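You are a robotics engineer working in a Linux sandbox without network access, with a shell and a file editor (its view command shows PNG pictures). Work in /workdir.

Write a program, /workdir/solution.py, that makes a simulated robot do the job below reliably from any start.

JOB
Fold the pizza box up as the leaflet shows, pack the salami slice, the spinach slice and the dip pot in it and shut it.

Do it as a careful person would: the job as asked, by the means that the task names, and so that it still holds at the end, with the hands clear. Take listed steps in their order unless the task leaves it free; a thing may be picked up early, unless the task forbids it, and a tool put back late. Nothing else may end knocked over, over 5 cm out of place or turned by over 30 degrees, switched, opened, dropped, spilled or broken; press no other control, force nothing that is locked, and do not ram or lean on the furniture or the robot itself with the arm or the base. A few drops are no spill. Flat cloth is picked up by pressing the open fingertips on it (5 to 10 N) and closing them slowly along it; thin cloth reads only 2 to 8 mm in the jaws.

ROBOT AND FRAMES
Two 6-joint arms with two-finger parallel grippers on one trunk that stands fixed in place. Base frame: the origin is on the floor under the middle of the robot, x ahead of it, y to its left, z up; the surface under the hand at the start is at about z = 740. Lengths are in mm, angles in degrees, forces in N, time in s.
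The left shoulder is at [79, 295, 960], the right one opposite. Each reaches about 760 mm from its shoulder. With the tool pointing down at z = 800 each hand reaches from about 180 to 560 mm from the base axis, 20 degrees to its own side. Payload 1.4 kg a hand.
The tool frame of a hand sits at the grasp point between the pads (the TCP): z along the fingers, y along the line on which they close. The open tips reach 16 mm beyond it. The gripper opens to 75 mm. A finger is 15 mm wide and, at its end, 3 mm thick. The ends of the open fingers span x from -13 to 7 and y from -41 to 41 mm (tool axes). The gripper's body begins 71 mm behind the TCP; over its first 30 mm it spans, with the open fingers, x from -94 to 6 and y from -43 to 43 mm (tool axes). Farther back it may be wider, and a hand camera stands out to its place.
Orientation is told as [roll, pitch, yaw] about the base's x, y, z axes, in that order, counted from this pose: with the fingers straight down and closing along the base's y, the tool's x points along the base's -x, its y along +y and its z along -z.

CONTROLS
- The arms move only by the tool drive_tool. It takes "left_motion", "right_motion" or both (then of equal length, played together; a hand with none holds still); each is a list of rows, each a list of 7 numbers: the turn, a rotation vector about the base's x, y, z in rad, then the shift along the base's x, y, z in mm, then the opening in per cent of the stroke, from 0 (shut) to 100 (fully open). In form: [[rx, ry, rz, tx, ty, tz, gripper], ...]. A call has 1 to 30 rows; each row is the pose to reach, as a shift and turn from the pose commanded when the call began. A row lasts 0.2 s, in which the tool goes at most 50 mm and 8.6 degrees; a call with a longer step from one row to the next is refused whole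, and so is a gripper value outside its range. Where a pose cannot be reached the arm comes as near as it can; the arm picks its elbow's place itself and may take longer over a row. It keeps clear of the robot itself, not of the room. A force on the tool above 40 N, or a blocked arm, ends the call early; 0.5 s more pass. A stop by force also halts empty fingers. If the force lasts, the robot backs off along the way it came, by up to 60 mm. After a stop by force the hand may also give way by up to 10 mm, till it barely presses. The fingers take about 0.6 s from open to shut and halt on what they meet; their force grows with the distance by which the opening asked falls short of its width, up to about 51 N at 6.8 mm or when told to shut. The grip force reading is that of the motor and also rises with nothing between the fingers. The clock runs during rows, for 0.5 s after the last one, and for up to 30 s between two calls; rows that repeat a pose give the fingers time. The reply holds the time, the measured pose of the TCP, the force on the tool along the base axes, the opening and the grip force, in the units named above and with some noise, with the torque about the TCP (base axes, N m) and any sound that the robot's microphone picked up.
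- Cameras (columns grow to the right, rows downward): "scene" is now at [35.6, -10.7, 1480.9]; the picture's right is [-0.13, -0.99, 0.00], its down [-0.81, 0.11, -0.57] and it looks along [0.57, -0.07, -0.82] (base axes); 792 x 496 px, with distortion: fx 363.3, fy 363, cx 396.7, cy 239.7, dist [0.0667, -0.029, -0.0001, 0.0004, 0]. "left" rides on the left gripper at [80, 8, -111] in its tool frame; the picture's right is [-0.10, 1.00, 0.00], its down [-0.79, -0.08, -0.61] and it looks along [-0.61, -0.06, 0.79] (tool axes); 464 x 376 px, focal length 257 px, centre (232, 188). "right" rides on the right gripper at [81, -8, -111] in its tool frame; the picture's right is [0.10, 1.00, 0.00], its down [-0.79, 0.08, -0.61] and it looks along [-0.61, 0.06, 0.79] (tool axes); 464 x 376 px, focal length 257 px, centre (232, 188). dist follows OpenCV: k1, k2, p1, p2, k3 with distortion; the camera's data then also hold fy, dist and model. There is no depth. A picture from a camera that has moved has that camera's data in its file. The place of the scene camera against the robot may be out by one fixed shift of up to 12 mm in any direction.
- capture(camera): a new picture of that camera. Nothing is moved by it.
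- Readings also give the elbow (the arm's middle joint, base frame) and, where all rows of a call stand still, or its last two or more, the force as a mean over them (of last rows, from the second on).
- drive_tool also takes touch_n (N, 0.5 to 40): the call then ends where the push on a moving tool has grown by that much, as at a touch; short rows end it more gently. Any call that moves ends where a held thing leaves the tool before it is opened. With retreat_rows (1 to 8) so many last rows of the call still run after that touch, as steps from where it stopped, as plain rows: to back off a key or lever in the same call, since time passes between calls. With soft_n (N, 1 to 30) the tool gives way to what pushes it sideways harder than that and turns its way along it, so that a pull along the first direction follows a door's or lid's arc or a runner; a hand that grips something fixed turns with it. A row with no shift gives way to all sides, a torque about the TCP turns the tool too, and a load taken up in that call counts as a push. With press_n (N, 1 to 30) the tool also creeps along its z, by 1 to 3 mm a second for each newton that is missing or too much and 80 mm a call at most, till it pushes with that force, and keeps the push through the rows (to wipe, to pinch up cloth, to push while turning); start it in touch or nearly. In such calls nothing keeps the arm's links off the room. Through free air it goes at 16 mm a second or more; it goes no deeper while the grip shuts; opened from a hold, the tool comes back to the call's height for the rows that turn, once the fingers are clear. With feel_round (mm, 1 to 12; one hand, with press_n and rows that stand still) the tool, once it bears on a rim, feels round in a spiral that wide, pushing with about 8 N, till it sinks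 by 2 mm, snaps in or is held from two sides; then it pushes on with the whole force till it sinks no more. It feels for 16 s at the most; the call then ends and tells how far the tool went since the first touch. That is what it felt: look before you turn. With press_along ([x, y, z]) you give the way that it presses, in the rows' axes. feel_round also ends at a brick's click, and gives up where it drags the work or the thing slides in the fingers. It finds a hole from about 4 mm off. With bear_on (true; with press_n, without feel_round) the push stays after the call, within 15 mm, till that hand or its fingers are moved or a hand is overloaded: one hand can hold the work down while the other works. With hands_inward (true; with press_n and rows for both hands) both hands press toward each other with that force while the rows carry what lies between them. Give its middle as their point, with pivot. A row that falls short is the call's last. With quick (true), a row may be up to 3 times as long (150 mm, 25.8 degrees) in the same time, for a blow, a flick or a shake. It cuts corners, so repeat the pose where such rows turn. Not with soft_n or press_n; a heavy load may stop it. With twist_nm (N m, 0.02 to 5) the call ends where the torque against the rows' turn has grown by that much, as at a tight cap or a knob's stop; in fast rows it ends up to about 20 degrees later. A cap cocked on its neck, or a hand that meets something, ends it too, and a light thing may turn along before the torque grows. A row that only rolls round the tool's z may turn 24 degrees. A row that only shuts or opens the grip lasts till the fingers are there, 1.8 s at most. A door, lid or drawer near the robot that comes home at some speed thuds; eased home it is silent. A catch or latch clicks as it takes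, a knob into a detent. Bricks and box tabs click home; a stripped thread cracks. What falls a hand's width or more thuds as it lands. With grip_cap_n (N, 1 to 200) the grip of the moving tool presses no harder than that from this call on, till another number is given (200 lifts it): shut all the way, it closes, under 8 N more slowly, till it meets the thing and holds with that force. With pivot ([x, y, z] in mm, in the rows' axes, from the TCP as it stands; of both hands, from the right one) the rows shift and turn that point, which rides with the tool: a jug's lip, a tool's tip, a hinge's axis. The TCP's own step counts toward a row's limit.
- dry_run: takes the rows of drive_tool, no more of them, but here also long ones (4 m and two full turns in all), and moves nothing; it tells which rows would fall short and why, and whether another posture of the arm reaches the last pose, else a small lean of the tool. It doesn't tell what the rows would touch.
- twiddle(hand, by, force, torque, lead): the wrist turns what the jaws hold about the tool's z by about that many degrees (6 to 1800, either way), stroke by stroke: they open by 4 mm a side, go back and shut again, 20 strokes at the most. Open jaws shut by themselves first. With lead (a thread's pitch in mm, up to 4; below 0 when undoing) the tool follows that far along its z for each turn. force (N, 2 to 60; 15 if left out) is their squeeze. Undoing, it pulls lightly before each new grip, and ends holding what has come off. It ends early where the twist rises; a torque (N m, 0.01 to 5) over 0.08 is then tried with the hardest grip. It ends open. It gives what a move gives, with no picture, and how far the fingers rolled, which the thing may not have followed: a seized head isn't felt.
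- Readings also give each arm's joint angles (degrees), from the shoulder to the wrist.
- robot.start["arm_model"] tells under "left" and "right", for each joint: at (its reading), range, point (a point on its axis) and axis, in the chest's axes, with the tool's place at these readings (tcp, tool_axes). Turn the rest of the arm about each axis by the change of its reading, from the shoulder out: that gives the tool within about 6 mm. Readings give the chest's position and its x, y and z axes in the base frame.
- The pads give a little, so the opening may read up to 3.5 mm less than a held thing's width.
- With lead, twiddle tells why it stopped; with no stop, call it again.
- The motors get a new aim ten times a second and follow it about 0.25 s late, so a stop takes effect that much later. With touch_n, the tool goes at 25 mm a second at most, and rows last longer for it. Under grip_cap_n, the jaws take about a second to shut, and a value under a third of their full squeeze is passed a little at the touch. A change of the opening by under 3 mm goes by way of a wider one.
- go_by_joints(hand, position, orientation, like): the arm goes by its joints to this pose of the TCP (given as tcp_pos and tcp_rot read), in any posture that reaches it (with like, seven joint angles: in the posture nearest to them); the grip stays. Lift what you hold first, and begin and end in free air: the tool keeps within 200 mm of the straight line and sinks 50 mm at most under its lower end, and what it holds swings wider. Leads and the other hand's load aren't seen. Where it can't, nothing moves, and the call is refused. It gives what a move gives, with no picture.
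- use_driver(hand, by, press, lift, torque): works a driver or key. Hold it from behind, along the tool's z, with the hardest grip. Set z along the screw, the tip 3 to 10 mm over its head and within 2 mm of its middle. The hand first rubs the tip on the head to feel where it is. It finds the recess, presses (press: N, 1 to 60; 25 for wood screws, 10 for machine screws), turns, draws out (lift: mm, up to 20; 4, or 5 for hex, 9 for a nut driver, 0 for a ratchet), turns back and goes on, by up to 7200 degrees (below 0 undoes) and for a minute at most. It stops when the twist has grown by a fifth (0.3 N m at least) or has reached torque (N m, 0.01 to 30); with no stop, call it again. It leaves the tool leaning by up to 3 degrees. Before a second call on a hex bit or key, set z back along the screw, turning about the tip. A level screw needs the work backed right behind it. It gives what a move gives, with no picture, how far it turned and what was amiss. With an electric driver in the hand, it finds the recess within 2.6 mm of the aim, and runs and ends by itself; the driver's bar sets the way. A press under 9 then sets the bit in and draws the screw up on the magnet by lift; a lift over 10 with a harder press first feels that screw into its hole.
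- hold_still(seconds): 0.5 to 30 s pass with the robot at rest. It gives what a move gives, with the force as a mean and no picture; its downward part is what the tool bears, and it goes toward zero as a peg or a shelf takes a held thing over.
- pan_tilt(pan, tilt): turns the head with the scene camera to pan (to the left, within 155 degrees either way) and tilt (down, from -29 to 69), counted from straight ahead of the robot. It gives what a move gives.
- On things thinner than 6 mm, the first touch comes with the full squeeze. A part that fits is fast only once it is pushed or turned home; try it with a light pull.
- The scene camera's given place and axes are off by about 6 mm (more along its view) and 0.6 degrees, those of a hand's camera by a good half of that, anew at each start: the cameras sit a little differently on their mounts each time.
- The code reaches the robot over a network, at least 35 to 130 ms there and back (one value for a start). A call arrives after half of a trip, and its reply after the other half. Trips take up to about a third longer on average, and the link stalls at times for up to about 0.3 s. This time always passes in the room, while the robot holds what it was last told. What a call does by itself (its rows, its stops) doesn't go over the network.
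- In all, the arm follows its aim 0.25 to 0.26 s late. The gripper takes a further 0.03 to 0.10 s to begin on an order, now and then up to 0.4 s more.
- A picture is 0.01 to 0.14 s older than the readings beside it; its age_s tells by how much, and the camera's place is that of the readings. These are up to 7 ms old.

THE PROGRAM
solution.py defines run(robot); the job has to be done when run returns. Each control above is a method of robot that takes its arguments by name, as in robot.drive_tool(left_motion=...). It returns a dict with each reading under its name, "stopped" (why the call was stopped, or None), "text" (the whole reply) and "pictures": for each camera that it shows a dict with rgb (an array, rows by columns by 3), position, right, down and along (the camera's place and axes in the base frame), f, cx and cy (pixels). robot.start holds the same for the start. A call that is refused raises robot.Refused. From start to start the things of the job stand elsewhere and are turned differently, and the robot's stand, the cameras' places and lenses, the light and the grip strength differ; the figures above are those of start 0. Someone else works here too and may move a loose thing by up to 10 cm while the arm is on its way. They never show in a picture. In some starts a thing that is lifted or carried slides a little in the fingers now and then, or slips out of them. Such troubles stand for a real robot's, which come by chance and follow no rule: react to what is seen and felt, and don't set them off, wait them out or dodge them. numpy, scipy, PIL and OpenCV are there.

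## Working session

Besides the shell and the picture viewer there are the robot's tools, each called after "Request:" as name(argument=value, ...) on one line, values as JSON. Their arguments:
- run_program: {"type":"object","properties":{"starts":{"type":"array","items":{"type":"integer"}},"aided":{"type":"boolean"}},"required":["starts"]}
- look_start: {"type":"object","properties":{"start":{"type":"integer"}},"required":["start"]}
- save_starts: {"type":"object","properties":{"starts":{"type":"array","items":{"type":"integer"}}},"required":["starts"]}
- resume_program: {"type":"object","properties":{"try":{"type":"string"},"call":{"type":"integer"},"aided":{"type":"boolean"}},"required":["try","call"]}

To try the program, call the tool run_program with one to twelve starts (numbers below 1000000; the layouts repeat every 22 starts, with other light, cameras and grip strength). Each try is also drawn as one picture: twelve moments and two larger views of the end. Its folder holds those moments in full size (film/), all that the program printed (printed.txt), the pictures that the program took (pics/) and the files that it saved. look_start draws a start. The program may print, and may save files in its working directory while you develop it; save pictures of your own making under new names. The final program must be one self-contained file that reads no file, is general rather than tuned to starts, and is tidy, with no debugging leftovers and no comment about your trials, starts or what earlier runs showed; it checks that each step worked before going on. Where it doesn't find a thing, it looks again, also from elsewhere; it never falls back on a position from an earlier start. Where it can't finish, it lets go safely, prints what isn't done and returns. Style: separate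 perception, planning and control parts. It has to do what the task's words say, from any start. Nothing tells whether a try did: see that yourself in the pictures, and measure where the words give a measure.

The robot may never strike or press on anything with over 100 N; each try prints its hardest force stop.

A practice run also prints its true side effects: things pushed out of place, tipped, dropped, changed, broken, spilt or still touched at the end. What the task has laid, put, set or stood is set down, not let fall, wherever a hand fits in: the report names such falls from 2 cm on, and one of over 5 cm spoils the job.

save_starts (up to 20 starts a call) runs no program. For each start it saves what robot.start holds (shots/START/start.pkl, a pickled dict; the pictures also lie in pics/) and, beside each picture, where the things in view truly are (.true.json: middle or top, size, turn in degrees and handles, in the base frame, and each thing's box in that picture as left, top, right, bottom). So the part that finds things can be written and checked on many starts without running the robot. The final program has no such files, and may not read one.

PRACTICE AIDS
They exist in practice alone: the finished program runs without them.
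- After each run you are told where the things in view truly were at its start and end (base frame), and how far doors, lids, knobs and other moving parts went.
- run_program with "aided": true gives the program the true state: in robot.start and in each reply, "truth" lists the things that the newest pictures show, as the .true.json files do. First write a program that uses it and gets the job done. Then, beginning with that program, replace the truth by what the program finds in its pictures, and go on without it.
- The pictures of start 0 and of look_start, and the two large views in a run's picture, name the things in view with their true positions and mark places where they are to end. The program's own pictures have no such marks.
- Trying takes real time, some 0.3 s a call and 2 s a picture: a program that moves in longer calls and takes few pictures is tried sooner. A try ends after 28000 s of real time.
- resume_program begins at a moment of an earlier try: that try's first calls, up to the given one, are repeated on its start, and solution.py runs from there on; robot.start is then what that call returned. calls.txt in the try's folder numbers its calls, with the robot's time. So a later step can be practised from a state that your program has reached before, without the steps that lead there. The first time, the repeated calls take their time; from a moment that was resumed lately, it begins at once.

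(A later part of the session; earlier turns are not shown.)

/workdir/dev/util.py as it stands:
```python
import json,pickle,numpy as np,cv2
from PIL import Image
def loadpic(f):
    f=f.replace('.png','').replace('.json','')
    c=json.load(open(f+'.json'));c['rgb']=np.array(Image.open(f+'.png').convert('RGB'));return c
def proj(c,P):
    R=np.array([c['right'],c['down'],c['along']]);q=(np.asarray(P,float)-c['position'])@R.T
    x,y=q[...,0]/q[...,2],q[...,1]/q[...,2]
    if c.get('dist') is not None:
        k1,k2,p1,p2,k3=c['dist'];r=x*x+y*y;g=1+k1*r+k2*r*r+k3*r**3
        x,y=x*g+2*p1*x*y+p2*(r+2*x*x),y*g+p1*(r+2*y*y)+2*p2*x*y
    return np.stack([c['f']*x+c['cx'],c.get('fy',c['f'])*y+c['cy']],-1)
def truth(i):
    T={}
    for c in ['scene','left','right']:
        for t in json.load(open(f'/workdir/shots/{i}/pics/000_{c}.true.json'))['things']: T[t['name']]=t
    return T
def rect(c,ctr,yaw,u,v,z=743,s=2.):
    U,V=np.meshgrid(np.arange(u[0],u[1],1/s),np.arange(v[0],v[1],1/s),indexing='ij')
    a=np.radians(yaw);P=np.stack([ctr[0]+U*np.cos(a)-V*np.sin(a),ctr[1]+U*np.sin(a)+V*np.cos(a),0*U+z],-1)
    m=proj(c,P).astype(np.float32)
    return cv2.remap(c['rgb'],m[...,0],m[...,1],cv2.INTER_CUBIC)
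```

Request:
run_program(starts=[220,221,222,223,224,225,226,227,228,229,230,231], aided=false)

```text
start 220: the program ran to its end; ended at 2355 s after 879 calls; force stops 1, the hardest at 40 N; side effects: none; picture: runs/099_start220/film.png
truly, at the start (base frame, mm): pizza box middle [328.0, 199.0, 741.0], turned 45.0 degrees; salami slice middle [583.0, -88.0, 760.0], turned -50.0 degrees; pizza box inside top [327.0, 200.0, 743.0], turned 45.0 degrees; spinach slice middle [655.0, -33.0, 760.0], turned -56.0 degrees; dip pot middle [722.0, 24.0, 762.0], turned -43.0 degrees; pizza box back wall middle [243.0, 285.0, 741.0], turned to -0.0 degrees (shut 90.0, open 0.0); pizza box right side middle [411.0, 281.0, 741.0], turned to 0.0 degrees (shut 90.0, open 0.0); pizza box left side middle [246.0, 117.0, 741.0], turned to 0.0 degrees (shut 90.0, open 0.0); pizza box right back ear middle [325.0, 367.0, 741.0], turned to 0.0 degrees (shut 90.0, open 0.0); pizza box front wall middle [414.0, 113.0, 741.0], turned to -0.0 degrees (shut 90.0, open 0.0); pizza box left back ear middle [161.0, 203.0, 741.0], turned to 0.0 degrees (shut 90.0, open 0.0); pizza box wall top middle [434.0, 94.0, 741.0], turned to -0.0 degrees (shut 90.0, open 0.0); pizza box right front ear middle [497.0, 194.0, 741.0], turned to -0.0 degrees (shut 90.0, open 0.0); pizza box leaflet middle [551.0, 371.0, 873.0], turned -45.0 degrees; pizza box left front ear middle [333.0, 31.0, 741.0], turned to -0.0 degrees (shut 90.0, open 0.0); pizza box inner wall middle [453.0, 74.0, 741.0], turned to 0.0 degrees (shut 90.0, open 0.0)
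truly, at the end (base frame, mm): pizza box middle [395.0, 53.0, 741.0], turned 28.0 degrees; salami slice middle [417.0, 104.0, 753.0], turned -63.0 degrees; pizza box inside top [394.0, 54.0, 743.0], turned 28.0 degrees; spinach slice middle [341.0, 59.0, 753.0], turned 117.0 degrees; dip pot middle [424.0, 0.0, 766.0], turned 178.0 degrees
truly, parts that move: pizza box back wall turns from 90 (shut) to 0 (open) degrees: -0 at the start, -0.3 to 90.5 on the way, 87.3 at the end; pizza box right side turns from 90 (shut) to 0 (open) degrees: 0 at the start, 0 to 142.9 on the way, 89.1 at the end; pizza box left side turns from 90 (shut) to 0 (open) degrees: 0 at the start, 0 to 142.3 on the way, 89.1 at the end; pizza box right back ear turns from 90 (shut) to 0 (open) degrees: 0 at the start, -14.7 to 141.8 on the way, 89.4 at the end; pizza box front wall turns from 90 (shut) to 0 (open) degrees: -0 at the start, -0.3 to 90.5 on the way, 89.6 at the end; pizza box left back ear turns from 90 (shut) to 0 (open) degrees: 0 at the start, -13.3 to 147.2 on the way, 89.4 at the end; pizza box wall top turns from 90 (shut) to 0 (open) degrees: -0 at the start, -0.8 to 80 on the way, 77.2 at the end; pizza box right front ear turns from 90 (shut) to 0 (open) degrees: -0 at the start, -14.4 to 143.2 on the way, 89.6 at the end
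Trying to fold the left side: a move ended early: stopped in row 2 (left hand): the force on the tool passed its limit at 40 N (the readings are from after the stop); the commanded pose is now the measured one.
The box is folded, packed and shut.

start 221: the program ran to its end; ended at 2083 s after 764 calls; force stops 1, the hardest at 40 N; side effects: none; picture: runs/099_start221/film.png
truly, at the start (base frame, mm): pizza box middle [401.0, 229.0, 741.0], turned 56.0 degrees; salami slice middle [579.0, -32.0, 760.0], turned -115.0 degrees; pizza box inside top [399.0, 230.0, 743.0], turned 56.0 degrees; spinach slice middle [659.0, -73.0, 760.0], turned -121.0 degrees; dip pot middle [739.0, -110.0, 762.0], turned -108.0 degrees; pizza box left side middle [335.0, 133.0, 741.0], turned to 0.0 degrees (shut 90.0, open 0.0); pizza box back wall middle [301.0, 298.0, 741.0], turned to -0.0 degrees (shut 90.0, open 0.0); pizza box left back ear middle [235.0, 202.0, 741.0], turned to 0.0 degrees (shut 90.0, open 0.0); pizza box right side middle [466.0, 325.0, 741.0], turned to 0.0 degrees (shut 90.0, open 0.0); pizza box front wall middle [501.0, 161.0, 741.0], turned to -0.0 degrees (shut 90.0, open 0.0); pizza box right back ear middle [367.0, 393.0, 741.0], turned to 0.0 degrees (shut 90.0, open 0.0); pizza box left front ear middle [436.0, 64.0, 741.0], turned to -0.0 degrees (shut 90.0, open 0.0); pizza box lid middle [205.0, 363.0, 741.0], turned to 0.0 degrees (shut 90.0, open 0.0); pizza box wall top middle [524.0, 145.0, 741.0], turned to -0.0 degrees (shut 90.0, open 0.0); pizza box inner wall middle [546.0, 129.0, 741.0], turned to 0.0 degrees (shut 90.0, open 0.0); pizza box right front ear middle [567.0, 256.0, 741.0], turned to -0.0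 degrees (shut 90.0, open 0.0)
truly, at the end (base frame, mm): pizza box middle [380.0, 4.0, 741.0], turned 10.0 degrees; pizza box inside top [380.0, 6.0, 743.0], turned 10.0 degrees
truly, parts that move: pizza box left side turns from 90 (shut) to 0 (open) degrees: 0 at the start, 0 to 142.7 on the way, 89.6 at the end; pizza box back wall turns from 90 (shut) to 0 (open) degrees: -0 at the start, -0.2 to 90.5 on the way, 87.6 at the end; pizza box left back ear turns from 90 (shut) to 0 (open) degrees: 0 at the start, -14.2 to 148.4 on the way, 89.4 at the end; pizza box right side turns from 90 (shut) to 0 (open) degrees: 0 at the start, 0 to 140.8 on the way, 89.6 at the end; pizza box front wall turns from 90 (shut) to 0 (open) degrees: -0 at the start, -0.6 to 90.6 on the way, 89.6 at the end; pizza box right back ear turns from 90 (shut) to 0 (open) degrees: 0 at the start, -10.2 to 144.5 on the way, 89.5 at the end; pizza box left front ear turns from 90 (shut) to 0 (open) degrees: -0 at the start, -13.9 to 143.7 on the way, 89.6 at the end; pizza box lid turns from 90 (shut) to 0 (open) degrees: 0 at the start, -0.1 to 94.5 on the way, 94.5 at the end
Trying to fold the inner wall: a move ended early: stopped in row 7 (left hand): the arm was blocked (hand on something outside); the commanded pose is now the measured one.
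Trying to fold the left lid wing: a move ended early: stopped in row 3 (left hand): the force on the tool passed its limit at 40 N (the readings are from after the stop); the commanded pose is now the measured one.
The box is folded, packed and shut.

start 222: the program ran to its end; ended at 2021 s after 767 calls; force stops 0; side effects: none; picture: runs/099_start222/film.png
truly, at the start (base frame, mm): pizza box middle [393.0, 113.0, 741.0], turned 47.0 degrees; salami slice middle [577.0, -106.0, 760.0], turned -117.0 degrees; pizza box inside top [391.0, 114.0, 743.0], turned 47.0 degrees; spinach slice middle [655.0, -151.0, 760.0], turned -123.0 degrees; dip pot middle [734.0, -191.0, 762.0], turned -110.0 degrees; pizza box back wall middle [304.0, 196.0, 741.0], turned to -0.0 degrees (shut 90.0, open 0.0); pizza box right back ear middle [384.0, 280.0, 741.0], turned to 0.0 degrees (shut 90.0, open 0.0); pizza box right side middle [472.0, 197.0, 741.0], turned to 0.0 degrees (shut 90.0, open 0.0); pizza box left back ear middle [225.0, 111.0, 741.0], turned to 0.0 degrees (shut 90.0, open 0.0); pizza box left side middle [313.0, 28.0, 741.0], turned to 0.0 degrees (shut 90.0, open 0.0); pizza box lid middle [220.0, 275.0, 741.0], turned to 0.0 degrees (shut 90.0, open 0.0); pizza box right lid wing middle [290.0, 355.0, 741.0], turned to 0.0 degrees (shut 90.0, open 0.0); pizza box front wall middle [481.0, 30.0, 741.0], turned to -0.0 degrees (shut 90.0, open 0.0); pizza box right front ear middle [561.0, 113.0, 741.0], turned to -0.0 degrees (shut 90.0, open 0.0); pizza box leaflet middle [605.0, 340.0, 873.0], turned -40.0 degrees; pizza box wall top middle [501.0, 11.0, 741.0], turned to -0.0 degrees (shut 90.0, open 0.0)
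truly, at the end (base frame, mm): pizza box inside top [415.0, 6.0, 743.0], turned 10.0 degrees
truly, parts that move: pizza box back wall turns from 90 (shut) to 0 (open) degrees: -0 at the start, -0.4 to 90.5 on the way, 87.5 at the end; pizza box right back ear turns from 90 (shut) to 0 (open) degrees: 0 at the start, -8.7 to 150.4 on the way, 89.4 at the end; pizza box right side turns from 90 (shut) to 0 (open) degrees: 0 at the start, 0 to 138.7 on the way, 89.5 at the end; pizza box left back ear turns from 90 (shut) to 0 (open) degrees: 0 at the start, -12.5 to 147.1 on the way, 89.4 at the end; pizza box left side turns from 90 (shut) to 0 (open) degrees: 0 at the start, 0 to 141.9 on the way, 89.5 at the end; pizza box lid turns from 90 (shut) to 0 (open) degrees: 0 at the start, -0.2 to 94 on the way, 94 at the end; pizza box right lid wing turns from 90 (shut) to 0 (open) degrees: 0 at the start, 0 to 151.7 on the way, 87.8 at the end; pizza box front wall turns from 90 (shut) to 0 (open) degrees: -0 at the start, -0.3 to 90.5 on the way, 89.6 at the end
The box is folded, packed and shut.

start 223: the program ran to its end; ended at 2535 s after 954 calls; force stops 1, the hardest at 40 N; side effects: none; picture: runs/099_start223/film.png
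truly, at the start (base frame, mm): pizza box middle [352.0, 240.0, 741.0], turned 75.0 degrees; salami slice middle [653.0, 136.0, 760.0], turned 174.0 degrees; pizza box inside top [350.0, 241.0, 743.0], turned 75.0 degrees; spinach slice middle [639.0, 47.0, 760.0], turned 168.0 degrees; dip pot middle [631.0, -41.0, 762.0], turned -179.0 degrees; pizza box back wall middle [235.0, 271.0, 741.0], turned to -0.0 degrees (shut 90.0, open 0.0); pizza box right side middle [382.0, 352.0, 741.0], turned to 0.0 degrees (shut 90.0, open 0.0); pizza box right back ear middle [265.0, 383.0, 741.0], turned to 0.0 degrees (shut 90.0, open 0.0); pizza box left side middle [322.0, 128.0, 741.0], turned to 0.0 degrees (shut 90.0, open 0.0); pizza box front wall middle [469.0, 209.0, 741.0], turned to -0.0 degrees (shut 90.0, open 0.0); pizza box left back ear middle [205.0, 159.0, 741.0], turned to 0.0 degrees (shut 90.0, open 0.0); pizza box right front ear middle [500.0, 321.0, 741.0], turned to -0.0 degrees (shut 90.0, open 0.0); pizza box wall top middle [496.0, 202.0, 741.0], turned to -0.0 degrees (shut 90.0, open 0.0); pizza box lid middle [123.0, 301.0, 741.0], turned to 0.0 degrees (shut 90.0, open 0.0); pizza box leaflet middle [533.0, 471.0, 873.0], turned -36.0 degrees; pizza box right lid wing middle [147.0, 405.0, 741.0], turned to 0.0 degrees (shut 90.0, open 0.0)
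truly, at the end (base frame, mm): pizza box back wall middle [351.0, 178.0, 766.0], turned to 87.5 degrees (shut 90.0, open 0.0)
truly, parts that move: pizza box back wall turns from 90 (shut) to 0 (open) degrees: -0 at the start, -0.3 to 90.5 on the way, 87.5 at the end; pizza box right side turns from 90 (shut) to 0 (open) degrees: 0 at the start, 0 to 142.8 on the way, 89.4 at the end; pizza box right back ear turns from 90 (shut) to 0 (open) degrees: 0 at the start, -14.3 to 141.6 on the way, 89.4 at the end; pizza box left side turns from 90 (shut) to 0 (open) degrees: 0 at the start, 0 to 143.5 on the way, 89.4 at the end; pizza box front wall turns from 90 (shut) to 0 (open) degrees: -0 at the start, -0.3 to 90.6 on the way, 89.6 at the end; pizza box left back ear turns from 90 (shut) to 0 (open) degrees: 0 at the start, -16.5 to 146.2 on the way, 89.4 at the end; pizza box right front ear turns from 90 (shut) to 0 (open) degrees: -0 at the start, -14 to 143.8 on the way, 89.6 at the end; pizza box wall top turns from 90 (shut) to 0 (open) degrees: -0 at the start, -1 to 79.5 on the way, 76.8 at the end
Trying to raise the lid: a move ended early: stopped in row 6 (right hand): the force on the tool passed its limit at 40 N (the readings are from after the stop); the commanded pose is now the measured one.
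The box is folded, packed and shut.

start 224: the program ran to its end; ended at 2809 s after 1077 calls; force stops 0; side effects: none; picture: runs/099_start224/film.png
truly, at the start (base frame, mm): pizza box middle [282.0, 148.0, 741.0], turned 56.0 degrees; salami slice middle [652.0, -135.0, 760.0], turned 66.0 degrees; pizza box inside top [281.0, 149.0, 743.0], turned 56.0 degrees; spinach slice middle [572.0, -94.0, 760.0], turned 60.0 degrees; dip pot middle [491.0, -59.0, 762.0], turned 73.0 degrees; pizza box right side middle [347.0, 245.0, 741.0], turned to 0.0 degrees (shut 90.0, open 0.0); pizza box right front ear middle [448.0, 176.0, 741.0], turned to -0.0 degrees (shut 90.0, open 0.0); pizza box front wall middle [383.0, 81.0, 741.0], turned to -0.0 degrees (shut 90.0, open 0.0); pizza box wall top middle [406.0, 65.0, 741.0], turned to -0.0 degrees (shut 90.0, open 0.0); pizza box inner wall middle [429.0, 50.0, 741.0], turned to 0.0 degrees (shut 90.0, open 0.0); pizza box right back ear middle [246.0, 312.0, 741.0], turned to 0.0 degrees (shut 90.0, open 0.0); pizza box leaflet middle [475.0, 394.0, 873.0], turned -42.0 degrees; pizza box back wall middle [181.0, 216.0, 741.0], turned to -0.0 degrees (shut 90.0, open 0.0); pizza box left side middle [217.0, 52.0, 741.0], turned to 0.0 degrees (shut 90.0, open 0.0); pizza box left front ear middle [319.0, -17.0, 741.0], turned to -0.0 degrees (shut 90.0, open 0.0); pizza box right lid wing middle [142.0, 370.0, 741.0], turned to 0.0 degrees (shut 90.0, open 0.0)
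truly, at the end (base frame, mm): pizza box wall top middle [334.0, 179.0, 791.0], turned to 76.9 degrees (shut 90.0, open 0.0); pizza box leaflet middle [482.0, 406.0, 873.0], turned -40.0 degrees; pizza box front wall middle [333.0, 182.0, 766.0], turned to 89.6 degrees (shut 90.0, open 0.0); pizza box inner wall middle [334.0, 175.0, 768.0], turned to 102.0 degrees (shut 90.0, open 0.0); pizza box lid flap middle [335.0, 170.0, 766.0], turned to 85.9 degrees (shut 90.0, open 0.0)
truly, parts that move: pizza box right side turns from 90 (shut) to 0 (open) degrees: 0 at the start, 0 to 143.5 on the way, 89.5 at the end; pizza box right front ear turns from 90 (shut) to 0 (open) degrees: -0 at the start, -16.1 to 135.6 on the way, 89.6 at the end; pizza box front wall turns from 90 (shut) to 0 (open) degrees: -0 at the start, -0.5 to 90.5 on the way, 89.6 at the end; pizza box wall top turns from 90 (shut) to 0 (open) degrees: -0 at the start, -1.7 to 79.9 on the way, 76.9 at the end; pizza box inner wall turns from 90 (shut) to 0 (open) degrees: 0 at the start, 0 to 123.8 on the way, 102 at the end; pizza box right back ear turns from 90 (shut) to 0 (open) degrees: 0 at the start, -16.5 to 144.1 on the way, 89.4 at the end; pizza box back wall turns from 90 (shut) to 0 (open) degrees: -0 at the start, -0.6 to 90.6 on the way, 87.5 at the end; pizza box left side turns from 90 (shut) to 0 (open) degrees: 0 at the start, 0 to 141.8 on the way, 89.5 at the end
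The box is folded, packed and shut.

start 225: the program ran to its end; ended at 2521 s after 938 calls; force stops 0; side effects: none; picture: runs/099_start225/film.png
truly, at the start (base frame, mm): pizza box middle [345.0, 177.0, 741.0], turned 41.0 degrees; salami slice middle [637.0, -143.0, 760.0], turned 32.0 degrees; pizza box inside top [344.0, 178.0, 743.0], turned 41.0 degrees; spinach slice middle [593.0, -65.0, 760.0], turned 26.0 degrees; dip pot middle [545.0, 9.0, 762.0], turned 39.0 degrees; pizza box right side middle [433.0, 254.0, 741.0], turned to 0.0 degrees (shut 90.0, open 0.0); pizza box left front ear middle [339.0, 9.0, 741.0], turned to -0.0 degrees (shut 90.0, open 0.0); pizza box front wall middle [426.0, 86.0, 741.0], turned to -0.0 degrees (shut 90.0, open 0.0); pizza box back wall middle [265.0, 268.0, 741.0], turned to -0.0 degrees (shut 90.0, open 0.0); pizza box left side middle [258.0, 100.0, 741.0], turned to 0.0 degrees (shut 90.0, open 0.0); pizza box wall top middle [444.0, 65.0, 741.0], turned to -0.0 degrees (shut 90.0, open 0.0); pizza box right front ear middle [513.0, 162.0, 741.0], turned to -0.0 degrees (shut 90.0, open 0.0); pizza box right back ear middle [353.0, 344.0, 741.0], turned to 0.0 degrees (shut 90.0, open 0.0); pizza box left back ear middle [179.0, 191.0, 741.0], turned to 0.0 degrees (shut 90.0, open 0.0); pizza box inner wall middle [462.0, 45.0, 741.0], turned to 0.0 degrees (shut 90.0, open 0.0); pizza box lid middle [188.0, 355.0, 741.0], turned to 0.0 degrees (shut 90.0, open 0.0)
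truly, at the end (base frame, mm): pizza box back wall middle [388.0, 196.0, 766.0], turned to 87.5 degrees (shut 90.0, open 0.0)
truly, parts that move: pizza box right side turns from 90 (shut) to 0 (open) degrees: 0 at the start, 0 to 141.4 on the way, 89.5 at the end; pizza box left front ear turns from 90 (shut) to 0 (open) degrees: -0 at the start, -13.6 to 144.5 on the way, 89.6 at the end; pizza box front wall turns from 90 (shut) to 0 (open) degrees: -0 at the start, -1.6 to 90.6 on the way, 89.6 at the end; pizza box back wall turns from 90 (shut) to 0 (open) degrees: -0 at the start, -0.4 to 90.6 on the way, 87.5 at the end; pizza box left side turns from 90 (shut) to 0 (open) degrees: 0 at the start, 0 to 142.5 on the way, 89.5 at the end; pizza box wall top turns from 90 (shut) to 0 (open) degrees: -0 at the start, -3.3 to 80.3 on the way, 77.1 at the end; pizza box right front ear turns from 90 (shut) to 0 (open) degrees: -0 at the start, -10.9 to 142.2 on the way, 89.6 at the end; pizza box right back ear turns from 90 (shut) to 0 (open) degrees: 0 at the start, 0 to 136.1 on the way, 89.4 at the end
The box is folded, packed and shut.

start 226: the program ran to its end; ended at 3563 s after 1381 calls; force stops 2, the hardest at 40 N; side effects: none; picture: runs/099_start226/film.png
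truly, at the start (base frame, mm): pizza box middle [380.0, 190.0, 741.0], turned 80.0 degrees; salami slice middle [590.0, -153.0, 760.0], turned -20.0 degrees; pizza box inside top [378.0, 190.0, 743.0], turned 80.0 degrees; spinach slice middle [626.0, -70.0, 760.0], turned -26.0 degrees; dip pot middle [657.0, 13.0, 762.0], turned -13.0 degrees; pizza box back wall middle [260.0, 212.0, 741.0], turned to -0.0 degrees (shut 90.0, open 0.0); pizza box right side middle [401.0, 304.0, 741.0], turned to 0.0 degrees (shut 90.0, open 0.0); pizza box left side middle [358.0, 76.0, 741.0], turned to 0.0 degrees (shut 90.0, open 0.0); pizza box right back ear middle [282.0, 326.0, 741.0], turned to 0.0 degrees (shut 90.0, open 0.0); pizza box left back ear middle [240.0, 98.0, 741.0], turned to 0.0 degrees (shut 90.0, open 0.0); pizza box front wall middle [499.0, 168.0, 741.0], turned to -0.0 degrees (shut 90.0, open 0.0); pizza box wall top middle [526.0, 163.0, 741.0], turned to -0.0 degrees (shut 90.0, open 0.0); pizza box right front ear middle [521.0, 282.0, 741.0], turned to -0.0 degrees (shut 90.0, open 0.0); pizza box left front ear middle [479.0, 54.0, 741.0], turned to -0.0 degrees (shut 90.0, open 0.0); pizza box lid middle [146.0, 233.0, 741.0], turned to 0.0 degrees (shut 90.0, open 0.0); pizza box inner wall middle [553.0, 158.0, 741.0], turned to 0.0 degrees (shut 90.0, open 0.0)
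truly, at the end (base frame, mm): pizza box middle [430.0, 114.0, 741.0], turned 29.0 degrees; pizza box inside top [430.0, 115.0, 743.0], turned 29.0 degrees; pizza box back wall middle [384.0, 199.0, 766.0], turned to 87.5 degrees (shut 90.0, open 0.0)
truly, parts that move: pizza box back wall turns from 90 (shut) to 0 (open) degrees: -0 at the start, -9.6 to 90.6 on the way, 87.5 at the end; pizza box right side turns from 90 (shut) to 0 (open) degrees: 0 at the start, 0 to 142.2 on the way, 89.5 at the end; pizza box left side turns from 90 (shut) to 0 (open) degrees: 0 at the start, 0 to 141.7 on the way, 89.5 at the end; pizza box right back ear turns from 90 (shut) to 0 (open) degrees: 0 at the start, -13.3 to 143.2 on the way, 89.4 at the end; pizza box left back ear turns from 90 (shut) to 0 (open) degrees: 0 at the start, -12.2 to 149.9 on the way, 89.4 at the end; pizza box front wall turns from 90 (shut) to 0 (open) degrees: -0 at the start, -0.9 to 90.6 on the way, 89.7 at the end; pizza box wall top turns from 90 (shut) to 0 (open) degrees: -0 at the start, -4.2 to 80.3 on the way, 74.6 at the end; pizza box right front ear turns from 90 (shut) to 0 (open) degrees: -0 at the start, -13 to 144 on the way, 89.6 at the end
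Trying to roll the front wall: the box is not where it was.
Trying to fold the right lid wing: a move ended early: stopped in row 7 (left hand): the force on the tool passed its limit at 40 N (the readings are from after the stop); the commanded pose is now the measured one.
Trying to fold the right lid wing: a move ended early: stopped in row 2 (left hand): the force on the tool passed its limit at 40 N (the readings are from after the stop); the commanded pose is now the measured one.
The box is folded, packed and shut.

start 227: the program ran to its end; ended at 2349 s after 858 calls; force stops 1, the hardest at 40 N; side effects: none; picture: runs/099_start227/film.png
truly, at the start (base frame, mm): pizza box middle [326.0, 204.0, 741.0], turned 47.0 degrees; salami slice middle [503.0, -44.0, 760.0], turned -115.0 degrees; pizza box inside top [325.0, 205.0, 743.0], turned 47.0 degrees; spinach slice middle [582.0, -86.0, 760.0], turned -121.0 degrees; dip pot middle [662.0, -124.0, 762.0], turned -108.0 degrees; pizza box left side middle [247.0, 118.0, 741.0], turned to 0.0 degrees (shut 90.0, open 0.0); pizza box left front ear middle [337.0, 35.0, 741.0], turned to -0.0 degrees (shut 90.0, open 0.0); pizza box front wall middle [415.0, 121.0, 741.0], turned to -0.0 degrees (shut 90.0, open 0.0); pizza box wall top middle [436.0, 102.0, 741.0], turned to -0.0 degrees (shut 90.0, open 0.0); pizza box left back ear middle [159.0, 200.0, 741.0], turned to 0.0 degrees (shut 90.0, open 0.0); pizza box inner wall middle [456.0, 84.0, 741.0], turned to 0.0 degrees (shut 90.0, open 0.0); pizza box back wall middle [237.0, 286.0, 741.0], turned to -0.0 degrees (shut 90.0, open 0.0); pizza box right side middle [405.0, 289.0, 741.0], turned to 0.0 degrees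 (shut 90.0, open 0.0); pizza box right front ear middle [495.0, 206.0, 741.0], turned to -0.0 degrees (shut 90.0, open 0.0); pizza box right back ear middle [316.0, 371.0, 741.0], turned to 0.0 degrees (shut 90.0, open 0.0); pizza box lid middle [151.0, 364.0, 741.0], turned to 0.0 degrees (shut 90.0, open 0.0)
truly, at the end (base frame, mm): pizza box middle [369.0, 45.0, 741.0], turned 21.0 degrees; salami slice middle [320.0, 50.0, 753.0], turned 110.0 degrees; pizza box inside top [368.0, 47.0, 743.0], turned 21.0 degrees; spinach slice middle [400.0, 90.0, 753.0], turned -69.0 degrees; dip pot middle [387.0, -5.0, 755.0], turned -150.0 degrees; pizza box back wall middle [335.0, 137.0, 766.0], turned to 87.5 degrees (shut 90.0, open 0.0)
truly, parts that move: pizza box left side turns from 90 (shut) to 0 (open) degrees: 0 at the start, 0 to 142.6 on the way, 89.5 at the end; pizza box left front ear turns from 90 (shut) to 0 (open) degrees: -0 at the start, -13.7 to 143.8 on the way, 89.6 at the end; pizza box front wall turns from 90 (shut) to 0 (open) degrees: -0 at the start, -0.3 to 90.6 on the way, 89.6 at the end; pizza box wall top turns from 90 (shut) to 0 (open) degrees: -0 at the start, -1.2 to 80.1 on the way, 77.3 at the end; pizza box left back ear turns from 90 (shut) to 0 (open) degrees: 0 at the start, -13.9 to 146.5 on the way, 89.5 at the end; pizza box inner wall turns from 90 (shut) to 0 (open) degrees: 0 at the start, 0 to 122.8 on the way, 101.6 at the end; pizza box back wall turns from 90 (shut) to 0 (open) degrees: -0 at the start, -0.2 to 90.6 on the way, 87.5 at the end; pizza box right side turns from 90 (shut) to 0 (open) degrees: 0 at the start, 0 to 142.1 on the way, 89.5 at the end
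Trying to fold the right side: a move ended early: stopped in row 2 (left hand): the force on the tool passed its limit at 40 N (the readings are from after the stop); the commanded pose is now the measured one.
The box is folded, packed and shut.

start 228: the program ran to its end; ended at 2595 s after 984 calls; force stops 0; side effects: none; picture: runs/099_start228/film.png
truly, at the start (base frame, mm): pizza box middle [391.0, 165.0, 741.0], turned 40.0 degrees; salami slice middle [681.0, -9.0, 760.0], turned 133.0 degrees; pizza box inside top [389.0, 166.0, 743.0], turned 40.0 degrees; spinach slice middle [612.0, -67.0, 760.0], turned 127.0 degrees; dip pot middle [547.0, -127.0, 762.0], turned 140.0 degrees; pizza box left back ear middle [224.0, 182.0, 741.0], turned to 0.0 degrees (shut 90.0, open 0.0); pizza box left side middle [302.0, 90.0, 741.0], turned to 0.0 degrees (shut 90.0, open 0.0); pizza box back wall middle [312.0, 258.0, 741.0], turned to -0.0 degrees (shut 90.0, open 0.0); pizza box left lid wing middle [154.0, 280.0, 741.0], turned to 0.0 degrees (shut 90.0, open 0.0); pizza box left front ear middle [381.0, -3.0, 741.0], turned to -0.0 degrees (shut 90.0, open 0.0); pizza box lid middle [237.0, 346.0, 741.0], turned to 0.0 degrees (shut 90.0, open 0.0); pizza box front wall middle [469.0, 72.0, 741.0], turned to -0.0 degrees (shut 90.0, open 0.0); pizza box right back ear middle [401.0, 332.0, 741.0], turned to 0.0 degrees (shut 90.0, open 0.0); pizza box right side middle [479.0, 240.0, 741.0], turned to 0.0 degrees (shut 90.0, open 0.0); pizza box wall top middle [487.0, 51.0, 741.0], turned to -0.0 degrees (shut 90.0, open 0.0); pizza box inner wall middle [505.0, 30.0, 741.0], turned to 0.0 degrees (shut 90.0, open 0.0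)
truly, at the end (base frame, mm): pizza box middle [353.0, 182.0, 741.0], turned -28.0 degrees; salami slice middle [681.0, -9.0, 760.0], turned 133.0 degrees; pizza box inside top [354.0, 183.0, 743.0], turned -28.0 degrees; spinach slice middle [330.0, 231.0, 753.0], turned -118.0 degrees; dip pot middle [327.0, 134.0, 755.0], turned -17.0 degrees; pizza box lid flap middle [462.0, 386.0, 937.0], turned to 60.5 degrees (shut 90.0, open 0.0); pizza box left lid wing middle [359.0, 378.0, 857.0], turned to 88.6 degrees (shut 90.0, open 0.0); pizza box lid middle [443.0, 349.0, 843.0], turned to 24.1 degrees (shut 90.0, open 0.0); pizza box right lid wing middle [513.0, 296.0, 857.0], turned to 89.7 degrees (shut 90.0, open 0.0); pizza box left side middle [272.0, 225.0, 766.0], turned to 88.6 degrees (shut 90.0, open 0.0); pizza box left back ear middle [341.0, 296.0, 767.0], turned to 86.2 degrees (shut 90.0, open 0.0); pizza box wall top middle [309.0, 100.0, 791.0], turned to 77.3 degrees (shut 90.0, open 0.0)
truly, parts that move: pizza box left back ear turns from 90 (shut) to 0 (open) degrees: 0 at the start, -9.4 to 145.6 on the way, 86.2 at the end; pizza box left side turns from 90 (shut) to 0 (open) degrees: 0 at the start, 0 to 140.5 on the way, 88.6 at the end; pizza box back wall turns from 90 (shut) to 0 (open) degrees: -0 at the start, -1.2 to 90.1 on the way, 31.9 at the end; pizza box left lid wing turns from 90 (shut) to 0 (open) degrees: 0 at the start, 0 to 158.4 on the way, 88.6 at the end; pizza box left front ear turns from 90 (shut) to 0 (open) degrees: -0 at the start, -9.2 to 143.7 on the way, 89.6 at the end; pizza box lid turns from 90 (shut) to 0 (open) degrees: 0 at the start, -0.2 to 54.3 on the way, 24.1 at the end; pizza box front wall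 turns from 90 (shut) to 0 (open) degrees: -0 at the start, -0.2 to 90.6 on the way, 89.6 at the end; pizza box right back ear turns from 90 (shut) to 0 (open) degrees: 0 at the start, -1.1 to 145.4 on the way, 86.6 at the end
Not done: pack the salami slice, and what comes after it (the salami slice is not where it was).

start 229: the program ran to its end; ended at 2390 s after 904 calls; force stops 3, the hardest at 40 N; side effects: none; picture: runs/099_start229/film.png
truly, at the start (base frame, mm): pizza box middle [342.0, 168.0, 741.0], turned 25.0 degrees; salami slice middle [680.0, -197.0, 760.0], turned 70.0 degrees; pizza box inside top [342.0, 170.0, 743.0], turned 25.0 degrees; spinach slice middle [597.0, -162.0, 760.0], turned 64.0 degrees; dip pot middle [514.0, -132.0, 762.0], turned 77.0 degrees; pizza box left side middle [237.0, 119.0, 741.0], turned to 0.0 degrees (shut 90.0, open 0.0); pizza box left front ear middle [289.0, 8.0, 741.0], turned to -0.0 degrees (shut 90.0, open 0.0); pizza box front wall middle [393.0, 58.0, 741.0], turned to -0.0 degrees (shut 90.0, open 0.0); pizza box left back ear middle [186.0, 229.0, 741.0], turned to 0.0 degrees (shut 90.0, open 0.0); pizza box wall top middle [405.0, 33.0, 741.0], turned to -0.0 degrees (shut 90.0, open 0.0); pizza box inner wall middle [417.0, 8.0, 741.0], turned to 0.0 degrees (shut 90.0, open 0.0); pizza box back wall middle [291.0, 278.0, 741.0], turned to -0.0 degrees (shut 90.0, open 0.0); pizza box right side middle [448.0, 217.0, 741.0], turned to 0.0 degrees (shut 90.0, open 0.0); pizza box right front ear middle [499.0, 106.0, 741.0], turned to -0.0 degrees (shut 90.0, open 0.0); pizza box right back ear middle [397.0, 327.0, 741.0], turned to 0.0 degrees (shut 90.0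, open 0.0); pizza box lid middle [242.0, 383.0, 741.0], turned to 0.0 degrees (shut 90.0, open 0.0)
truly, at the end (base frame, mm): pizza box middle [418.0, 52.0, 741.0], turned 26.0 degrees; salami slice middle [443.0, 100.0, 753.0], turned -64.0 degrees; pizza box inside top [418.0, 54.0, 743.0], turned 26.0 degrees; spinach slice middle [368.0, 57.0, 753.0], turned 116.0 degrees; dip pot middle [446.0, 1.0, 755.0], turned 97.0 degrees
truly, parts that move: pizza box left side turns from 90 (shut) to 0 (open) degrees: 0 at the start, 0 to 141 on the way, 89.5 at the end; pizza box left front ear turns from 90 (shut) to 0 (open) degrees: -0 at the start, -10.4 to 143.4 on the way, 89.6 at the end; pizza box front wall turns from 90 (shut) to 0 (open) degrees: -0 at the start, -0.3 to 90.5 on the way, 89.6 at the end; pizza box left back ear turns from 90 (shut) to 0 (open) degrees: 0 at the start, -1 to 147.2 on the way, 89.4 at the end; pizza box wall top turns from 90 (shut) to 0 (open) degrees: -0 at the start, -0.9 to 80.3 on the way, 77.4 at the end; pizza box inner wall turns from 90 (shut) to 0 (open) degrees: 0 at the start, 0 to 121.7 on the way, 101.6 at the end; pizza box back wall turns from 90 (shut) to 0 (open) degrees: -0 at the start, -0.9 to 90.5 on the way, 87.5 at the end; pizza box right side turns from 90 (shut) to 0 (open) degrees: 0 at the start, 0 to 143 on the way, 89.5 at the end
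Trying to fold the right side: a move ended early: stopped in row 2 (left hand): the force on the tool passed its limit at 40 N (the readings are from after the stop); the commanded pose is now the measured one.
Trying to fold the right side: a move ended early: stopped in row 16 (left hand): the force on the tool passed its limit at 40 N (the readings are from after the stop); the commanded pose is now the measured one.
Trying to fold the right side: a move ended early: stopped in row 5 (left hand): the force on the tool passed its limit at 40 N (the readings are from after the stop); the commanded pose is now the measured one.
The box is folded, packed and shut.

start 230: the program ran to its end; ended at 2087 s after 796 calls; force stops 1, the hardest at 40 N; side effects: none; picture: runs/099_start230/film.png
truly, at the start (base frame, mm): pizza box middle [363.0, 156.0, 741.0], turned 55.0 degrees; salami slice middle [501.0, -143.0, 760.0], turned -49.0 degrees; pizza box inside top [362.0, 157.0, 743.0], turned 55.0 degrees; spinach slice middle [572.0, -88.0, 760.0], turned -55.0 degrees; dip pot middle [638.0, -30.0, 762.0], turned -42.0 degrees; pizza box left side middle [296.0, 61.0, 741.0], turned to 0.0 degrees (shut 90.0, open 0.0); pizza box back wall middle [264.0, 226.0, 741.0], turned to -0.0 degrees (shut 90.0, open 0.0); pizza box left back ear middle [197.0, 131.0, 741.0], turned to 0.0 degrees (shut 90.0, open 0.0); pizza box right side middle [430.0, 251.0, 741.0], turned to 0.0 degrees (shut 90.0, open 0.0); pizza box front wall middle [462.0, 86.0, 741.0], turned to -0.0 degrees (shut 90.0, open 0.0); pizza box right back ear middle [331.0, 321.0, 741.0], turned to 0.0 degrees (shut 90.0, open 0.0); pizza box left front ear middle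 [396.0, -9.0, 741.0], turned to -0.0 degrees (shut 90.0, open 0.0); pizza box lid middle [169.0, 293.0, 741.0], turned to 0.0 degrees (shut 90.0, open 0.0); pizza box wall top middle [485.0, 70.0, 741.0], turned to -0.0 degrees (shut 90.0, open 0.0); pizza box left lid wing middle [105.0, 209.0, 741.0], turned to 0.0 degrees (shut 90.0, open 0.0); pizza box inner wall middle [507.0, 54.0, 741.0], turned to 0.0 degrees (shut 90.0, open 0.0)
truly, at the end (base frame, mm): pizza box middle [414.0, 56.0, 741.0], turned 28.0 degrees; salami slice middle [366.0, 63.0, 753.0], turned 118.0 degrees; pizza box inside top [414.0, 57.0, 743.0], turned 28.0 degrees; spinach slice middle [440.0, 101.0, 753.0], turned -62.0 degrees; dip pot middle [442.0, 7.0, 755.0], turned -83.0 degrees
truly, parts that move: pizza box left side turns from 90 (shut) to 0 (open) degrees: 0 at the start, 0 to 143.2 on the way, 89.5 at the end; pizza box back wall turns from 90 (shut) to 0 (open) degrees: -0 at the start, -1.2 to 90.5 on the way, 87.5 at the end; pizza box left back ear turns from 90 (shut) to 0 (open) degrees: 0 at the start, -15.4 to 148.9 on the way, 89.4 at the end; pizza box right side turns from 90 (shut) to 0 (open) degrees: 0 at the start, 0 to 143.7 on the way, 89.5 at the end; pizza box front wall turns from 90 (shut) to 0 (open) degrees: -0 at the start, -0.2 to 90.5 on the way, 89.6 at the end; pizza box right back ear turns from 90 (shut) to 0 (open) degrees: 0 at the start, -17 to 144.9 on the way, 89.4 at the end; pizza box left front ear turns from 90 (shut) to 0 (open) degrees: -0 at the start, -15 to 144.3 on the way, 89.6 at the end; pizza box lid turns from 90 (shut) to 0 (open) degrees: 0 at the start, -0.2 to 93.9 on the way, 93.9 at the end
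Trying to fold the left side: a move ended early: stopped in row 2 (left hand): the force on the tool passed its limit at 40 N (the readings are from after the stop); the commanded pose is now the measured one.
The box is folded, packed and shut.

start 231: the program ran to its end; ended at 2047 s after 803 calls; force stops 1, the hardest at 40 N; side effects: none; picture: runs/099_start231/film.png
truly, at the start (base frame, mm): pizza box middle [355.0, 139.0, 741.0], turned 27.0 degrees; salami slice middle [687.0, -49.0, 760.0], turned 132.0 degrees; pizza box inside top [354.0, 141.0, 743.0], turned 27.0 degrees; spinach slice middle [617.0, -105.0, 760.0], turned 126.0 degrees; dip pot middle [552.0, -165.0, 762.0], turned 139.0 degrees; pizza box left side middle [251.0, 87.0, 741.0], turned to 0.0 degrees (shut 90.0, open 0.0); pizza box back wall middle [300.0, 248.0, 741.0], turned to -0.0 degrees (shut 90.0, open 0.0); pizza box left back ear middle [197.0, 195.0, 741.0], turned to 0.0 degrees (shut 90.0, open 0.0); pizza box front wall middle [410.0, 31.0, 741.0], turned to -0.0 degrees (shut 90.0, open 0.0); pizza box left front ear middle [307.0, -22.0, 741.0], turned to -0.0 degrees (shut 90.0, open 0.0); pizza box right side middle [458.0, 192.0, 741.0], turned to 0.0 degrees (shut 90.0, open 0.0); pizza box wall top middle [422.0, 6.0, 741.0], turned to -0.0 degrees (shut 90.0, open 0.0); pizza box inner wall middle [435.0, -18.0, 741.0], turned to 0.0 degrees (shut 90.0, open 0.0); pizza box right back ear middle [404.0, 300.0, 741.0], turned to 0.0 degrees (shut 90.0, open 0.0); pizza box right front ear middle [514.0, 83.0, 741.0], turned to -0.0 degrees (shut 90.0, open 0.0); pizza box lid middle [247.0, 351.0, 741.0], turned to 0.0 degrees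 (shut 90.0, open 0.0)
truly, at the end (base frame, mm): pizza box middle [370.0, 63.0, 741.0], turned 150.0 degrees; salami slice middle [687.0, -49.0, 760.0], turned 132.0 degrees; pizza box inside top [369.0, 61.0, 743.0], turned 150.0 degrees; spinach slice middle [617.0, -105.0, 760.0], turned 126.0 degrees; dip pot middle [395.0, 109.0, 755.0], turned -59.0 degrees; pizza box lid flap middle [262.0, -124.0, 946.0], turned to 59.0 degrees (shut 90.0, open 0.0); pizza box left lid wing middle [362.0, -125.0, 860.0], turned to 92.2 degrees (shut 90.0, open 0.0); pizza box lid middle [279.0, -95.0, 848.0], turned to 28.7 degrees (shut 90.0, open 0.0); pizza box right lid wing middle [212.0, -39.0, 860.0], turned to 92.3 degrees (shut 90.0, open 0.0); pizza box wall top middle [417.0, 144.0, 791.0], turned to 77.9 degrees (shut 90.0, open 0.0)
truly, parts that move: pizza box left side turns from 90 (shut) to 0 (open) degrees: 0 at the start, 0 to 142.4 on the way, 88.6 at the end; pizza box back wall turns from 90 (shut) to 0 (open) degrees: -0 at the start, -0.9 to 87.7 on the way, 32.5 at the end; pizza box left back ear turns from 90 (shut) to 0 (open) degrees: 0 at the start, -13.6 to 146.2 on the way, 86.5 at the end; pizza box front wall turns from 90 (shut) to 0 (open) degrees: -0 at the start, -0.6 to 90.6 on the way, 89.6 at the end; pizza box left front ear turns from 90 (shut) to 0 (open) degrees: -0 at the start, -13.3 to 143.8 on the way, 89.6 at the end; pizza box right side turns from 90 (shut) to 0 (open) degrees: 0 at the start, 0 to 143.4 on the way, 89 at the end; pizza box wall top turns from 90 (shut) to 0 (open) degrees: -0 at the start, -2.3 to 80 on the way, 77.9 at the end; pizza box inner wall turns from 90 (shut) to 0 (open) degrees: 0 at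 the start, 0 to 122.6 on the way, 101 at the end
Trying to fold the left side: a move ended early: stopped in row 1 (left hand): the force on the tool passed its limit at 40 N (the readings are from after the stop); the commanded pose is now the measured one.
Trying to fold the inner wall: a move ended early: stopped in row 7 (left hand): the arm was blocked (hand on something outside); the commanded pose is now the measured one.
Not done: pack the spinach slice, and what comes after it (the spinach slice is not where it was).
```

```bash
cd /workdir; ls runs | tail -14; grep -n "def \|^class " src/e_job.py; cat runs/099_start228/printed.txt; cat runs/099_start231/printed.txt
```

```text
098_start129
098_start131
099_start220
099_start221
099_start222
099_start223
099_start224
099_start225
099_start226
099_start227
099_start228
099_start229
099_start230
099_start231
8:class Step:
19:    def progress(self, box):
23:class Job:
31:    def __init__(self, robot):
50:    def box(self):
53:    def flap_step(self, name, last, rest, least):
57:    def ear_step(self, name, last, least):
61:    def run(self):
84:    def persist(self, attempts, attempt):
100:    def survey(self):
125:    def support(self, where):
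132:    def note_food(self, name, where):
143:    def locate(self, name):
154:    def review_board(self):
166:    def arrange(self, task, later=(), elsewhere=False):
185:    def slide_box(self, goal):
204:    def fold(self, step):
207:        def later_task(count):
213:        def attempt():
243:    def check_front(self):
251:    def fold_flap(self, option, name, last):
262:    def fold_ear(self, option):
276:    def roll_front(self, option):
298:    def press_tabs(self, hand, press):
313:    def raise_lid(self, option):
321:    def shut(self):
327:    def shut_lid(self, option):
360:    def pack(self, name):
379:    def relay(self, name):
391:    def pick(self, hand, move, name):
408:    def check_grip(self, hand, move):
412:    def slippage(self, hand, move, name):
418:    def put_in(self, hand, move, name, source):
436:    def set_down(self, hand, key, where):
443:def run(robot):
Not done: pack the salami slice, and what comes after it (the salami slice is not where it was).
Trying to fold the left side: a move ended early: stopped in row 1 (left hand): the force on the tool passed its limit at 40 N (the readings are from after the stop); the commanded pose is now the measured one.
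Trying to fold the inner wall: a move ended early: stopped in row 7 (left hand): the arm was blocked (hand on something outside); the commanded pose is now the measured one.
Not done: pack the spinach slice, and what comes after it (the spinach slice is not where it was).
```

```bash
cd /workdir; grep -n "def \|^class " src/b_see.py; cat dev/lib.py
```

```text
7:def ramp(values, none, full):
12:class View:
15:    def __init__(self, picture, hand, motors, gaps):
30:    def project(self, points, where=np.eye(4)):
35:    def rays(self, pixels, where=np.eye(4)):
41:    def read(image, pixels):
46:    def shows(self, pixels):
49:    def hide(self, points):
57:    def hide_balls(self, middles, radii):
61:    def hide_hand(self, tip, gap):
69:def find_fingertips(views, expected):
87:class Outline:
90:    def __init__(self, view, box, reach):
107:    def points(self, box):
111:    def match(self, view, box, span):
132:def search_shape(probes, around, spans, step, doubt=0.3):
147:def search_place(views, box, span, swing):
157:def likeness(views, boxes, moving=PANELS):
175:def crispness(views, boxes):
181:def search_angles(views, box, names, step=2.5, by_edges=False):
193:def search_box(views, box, unknown):
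204:def fit_outline(view, guess, model, count):
213:        def misses(parameters):
228:class Tracker:
235:    def __init__(self):
242:    def box(self):
245:    def box_at(self, state):
248:    def camera_at(self, state, view):
254:    def calibrate_arms(self):
258:    def find_mount(self, views):
263:        def fingertips(by):
271:    def prepare(self, view):
282:    def expect(self, box):
286:    def lock(self, angles):
292:    def loosen(self, by, unknown=()):
297:    def update(self, view, guess):
301:        def model(values):
315:    def refine(self, view, by):
320:    def follow(self, views, unknown):
322:        def fit(guess):
343:    def find(self, views):
350:def rectangle(size, height, step):
361:def find_shape(views, image, rim, inward, around, spans, doubt):
370:def find_board(views, around, spans):
375:def find_fixtures(views, box):
396:def food_images(view, name):
415:def silhouette(view, solid, where, reach):
426:def find_food(views, name, around, span, support):
433:    def fit(start, reach, spans, step):
import sys,glob,pickle,time;sys.path.insert(0,'/workdir/dev')
from util import loadpic,truth,Image
for f in sorted(glob.glob('/workdir/src/*.py')): exec(compile(open(f).read(),f,'exec'))
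np.set_printoptions(suppress=True,linewidth=200,precision=2)
def campose(c): return pose(np.array([c['right'],c['down'],c['along']]).T,c['position'])
def rundir(n,s=None): return glob.glob(f'/workdir/runs/{n:03d}_start{"*" if s is None else s}')[0]
def shots(R,off=0):
    """(hand, picture, log entry, driver) for each hand picture of a run"""
    L=pickle.load(open(R+'/log.pkl','rb'));out=[];k=0
    for f in sorted(glob.glob(R+'/pics/*_left.png')+glob.glob(R+'/pics/*_right.png')):
        h=f[:-4].split('_')[-1];c=loadpic(f);c['file']=f
        for j in range(k,len(L)):
            d=Driver.__new__(Driver);d.reply=L[j]['o']
            if np.linalg.norm(carry(invert(d.reading(h)),c['position'])-[80.5,8*ARMS[h].side,-111])<1.5: out.append((h,c,L[min(j+1,len(L)-1)],d));k=j;break
    return out
def overlay(view,box,span=3,zoom=1):
    im=np.clip(view.rgb*185*(.55+.45*view.free[...,None]),0,255).astype(np.uint8);im=cv2.resize(im,None,fx=zoom,fy=zoom,interpolation=cv2.INTER_CUBIC)
    o=Outline(view,box,1.6);s,f,e,n=o.match(view,box,span);p=view.project(o.points(box),box.where);good=f&(abs(((p-e)*n).sum(1))<1.6)
    for q,g in zip(p[s],good[s]): cv2.circle(im,tuple(((q+.5)*zoom*4-2).astype(int).tolist()),4,(0,200,0) if g else (255,0,0),-1,shift=2)
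    return im
def sheet(ims,cols,scale=1):
    ims=[cv2.resize(i,None,fx=scale,fy=scale,interpolation=cv2.INTER_AREA) for i in ims];ims+=[ims[0]*0]*(-len(ims)%cols)
    Image.fromarray(np.vstack([np.hstack(ims[k:k+cols]) for k in range(0,len(ims),cols)])).save('/tmp/a.png')
def truebox(T):
    b=T['pizza box'];return Box(on_table(*b['centre'][:2],b['yaw'])).folded({n:T[n]['now'] for n in PANELS if n in T})
def load(R):
    out=[]
    for h,c,e,d in shots(R):
        v=View(c,h,{g:d.read_joints(g) for g in HANDS},{g:d.gap(g) for g in HANDS});v.T=e['T'];v.file=c['file'];out.append(v)
    return out
def xyw(W): return np.r_[W[:2,3],yaw_of(W)].round(1) if W is not None else None
def surveyed(i):
    V=load(rundir(50,i));t=Tracker()
    for h in HANDS: t.find_mount([v for v in V if v.hand==h])
    ok=t.find(V);return t,V,ok
def restore(R,n):
    S=pickle.load(open(f'{R}/state_{n}.pkl','rb'));t=Tracker();t.__dict__.update(S['tracker']);t.calibrate_arms();room=Room();room.__dict__.update(S['room']);return t,room,S
def records(R,kind):
    C=pickle.load(open(R+'/rec.pkl','rb'));F=sorted(glob.glob(R+'/pics/*_left.png')+glob.glob(R+'/pics/*_right.png'),key=lambda f:int(f.split('/')[-1].split('_')[0]));F=F[len(F)-len(C['views']):]
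    for k,n,d,idx,a in C['calls']:
        if k==kind:
            t=Tracker();t.__dict__.update(d);t.calibrate_arms()
            def views(idx=idx):
                V=[]
                for i in idx:
                    p,h,m,g,T=C['views'][i];v=View(dict(p,rgb=np.array(Image.open(F[i]).convert('RGB'))),h,m,g);v.T=T;V.append(t.prepare(v))
                return V
            yield n,t,views,a
def allviews(R,n=999):
    C=pickle.load(open(R+'/rec.pkl','rb'));F=sorted(glob.glob(R+'/pics/*_left.png')+glob.glob(R+'/pics/*_right.png'),key=lambda f:int(f.split('/')[-1].split('_')[0]));F=F[len(F)-len(C['views']):];V=[]
    for f,(p,h,m,g,T) in list(zip(F,C['views']))[:n]:
        v=View(dict(p,rgb=np.array(Image.open(f).convert('RGB'))),h,m,g);v.T=T;V.append(v)
    return V
```

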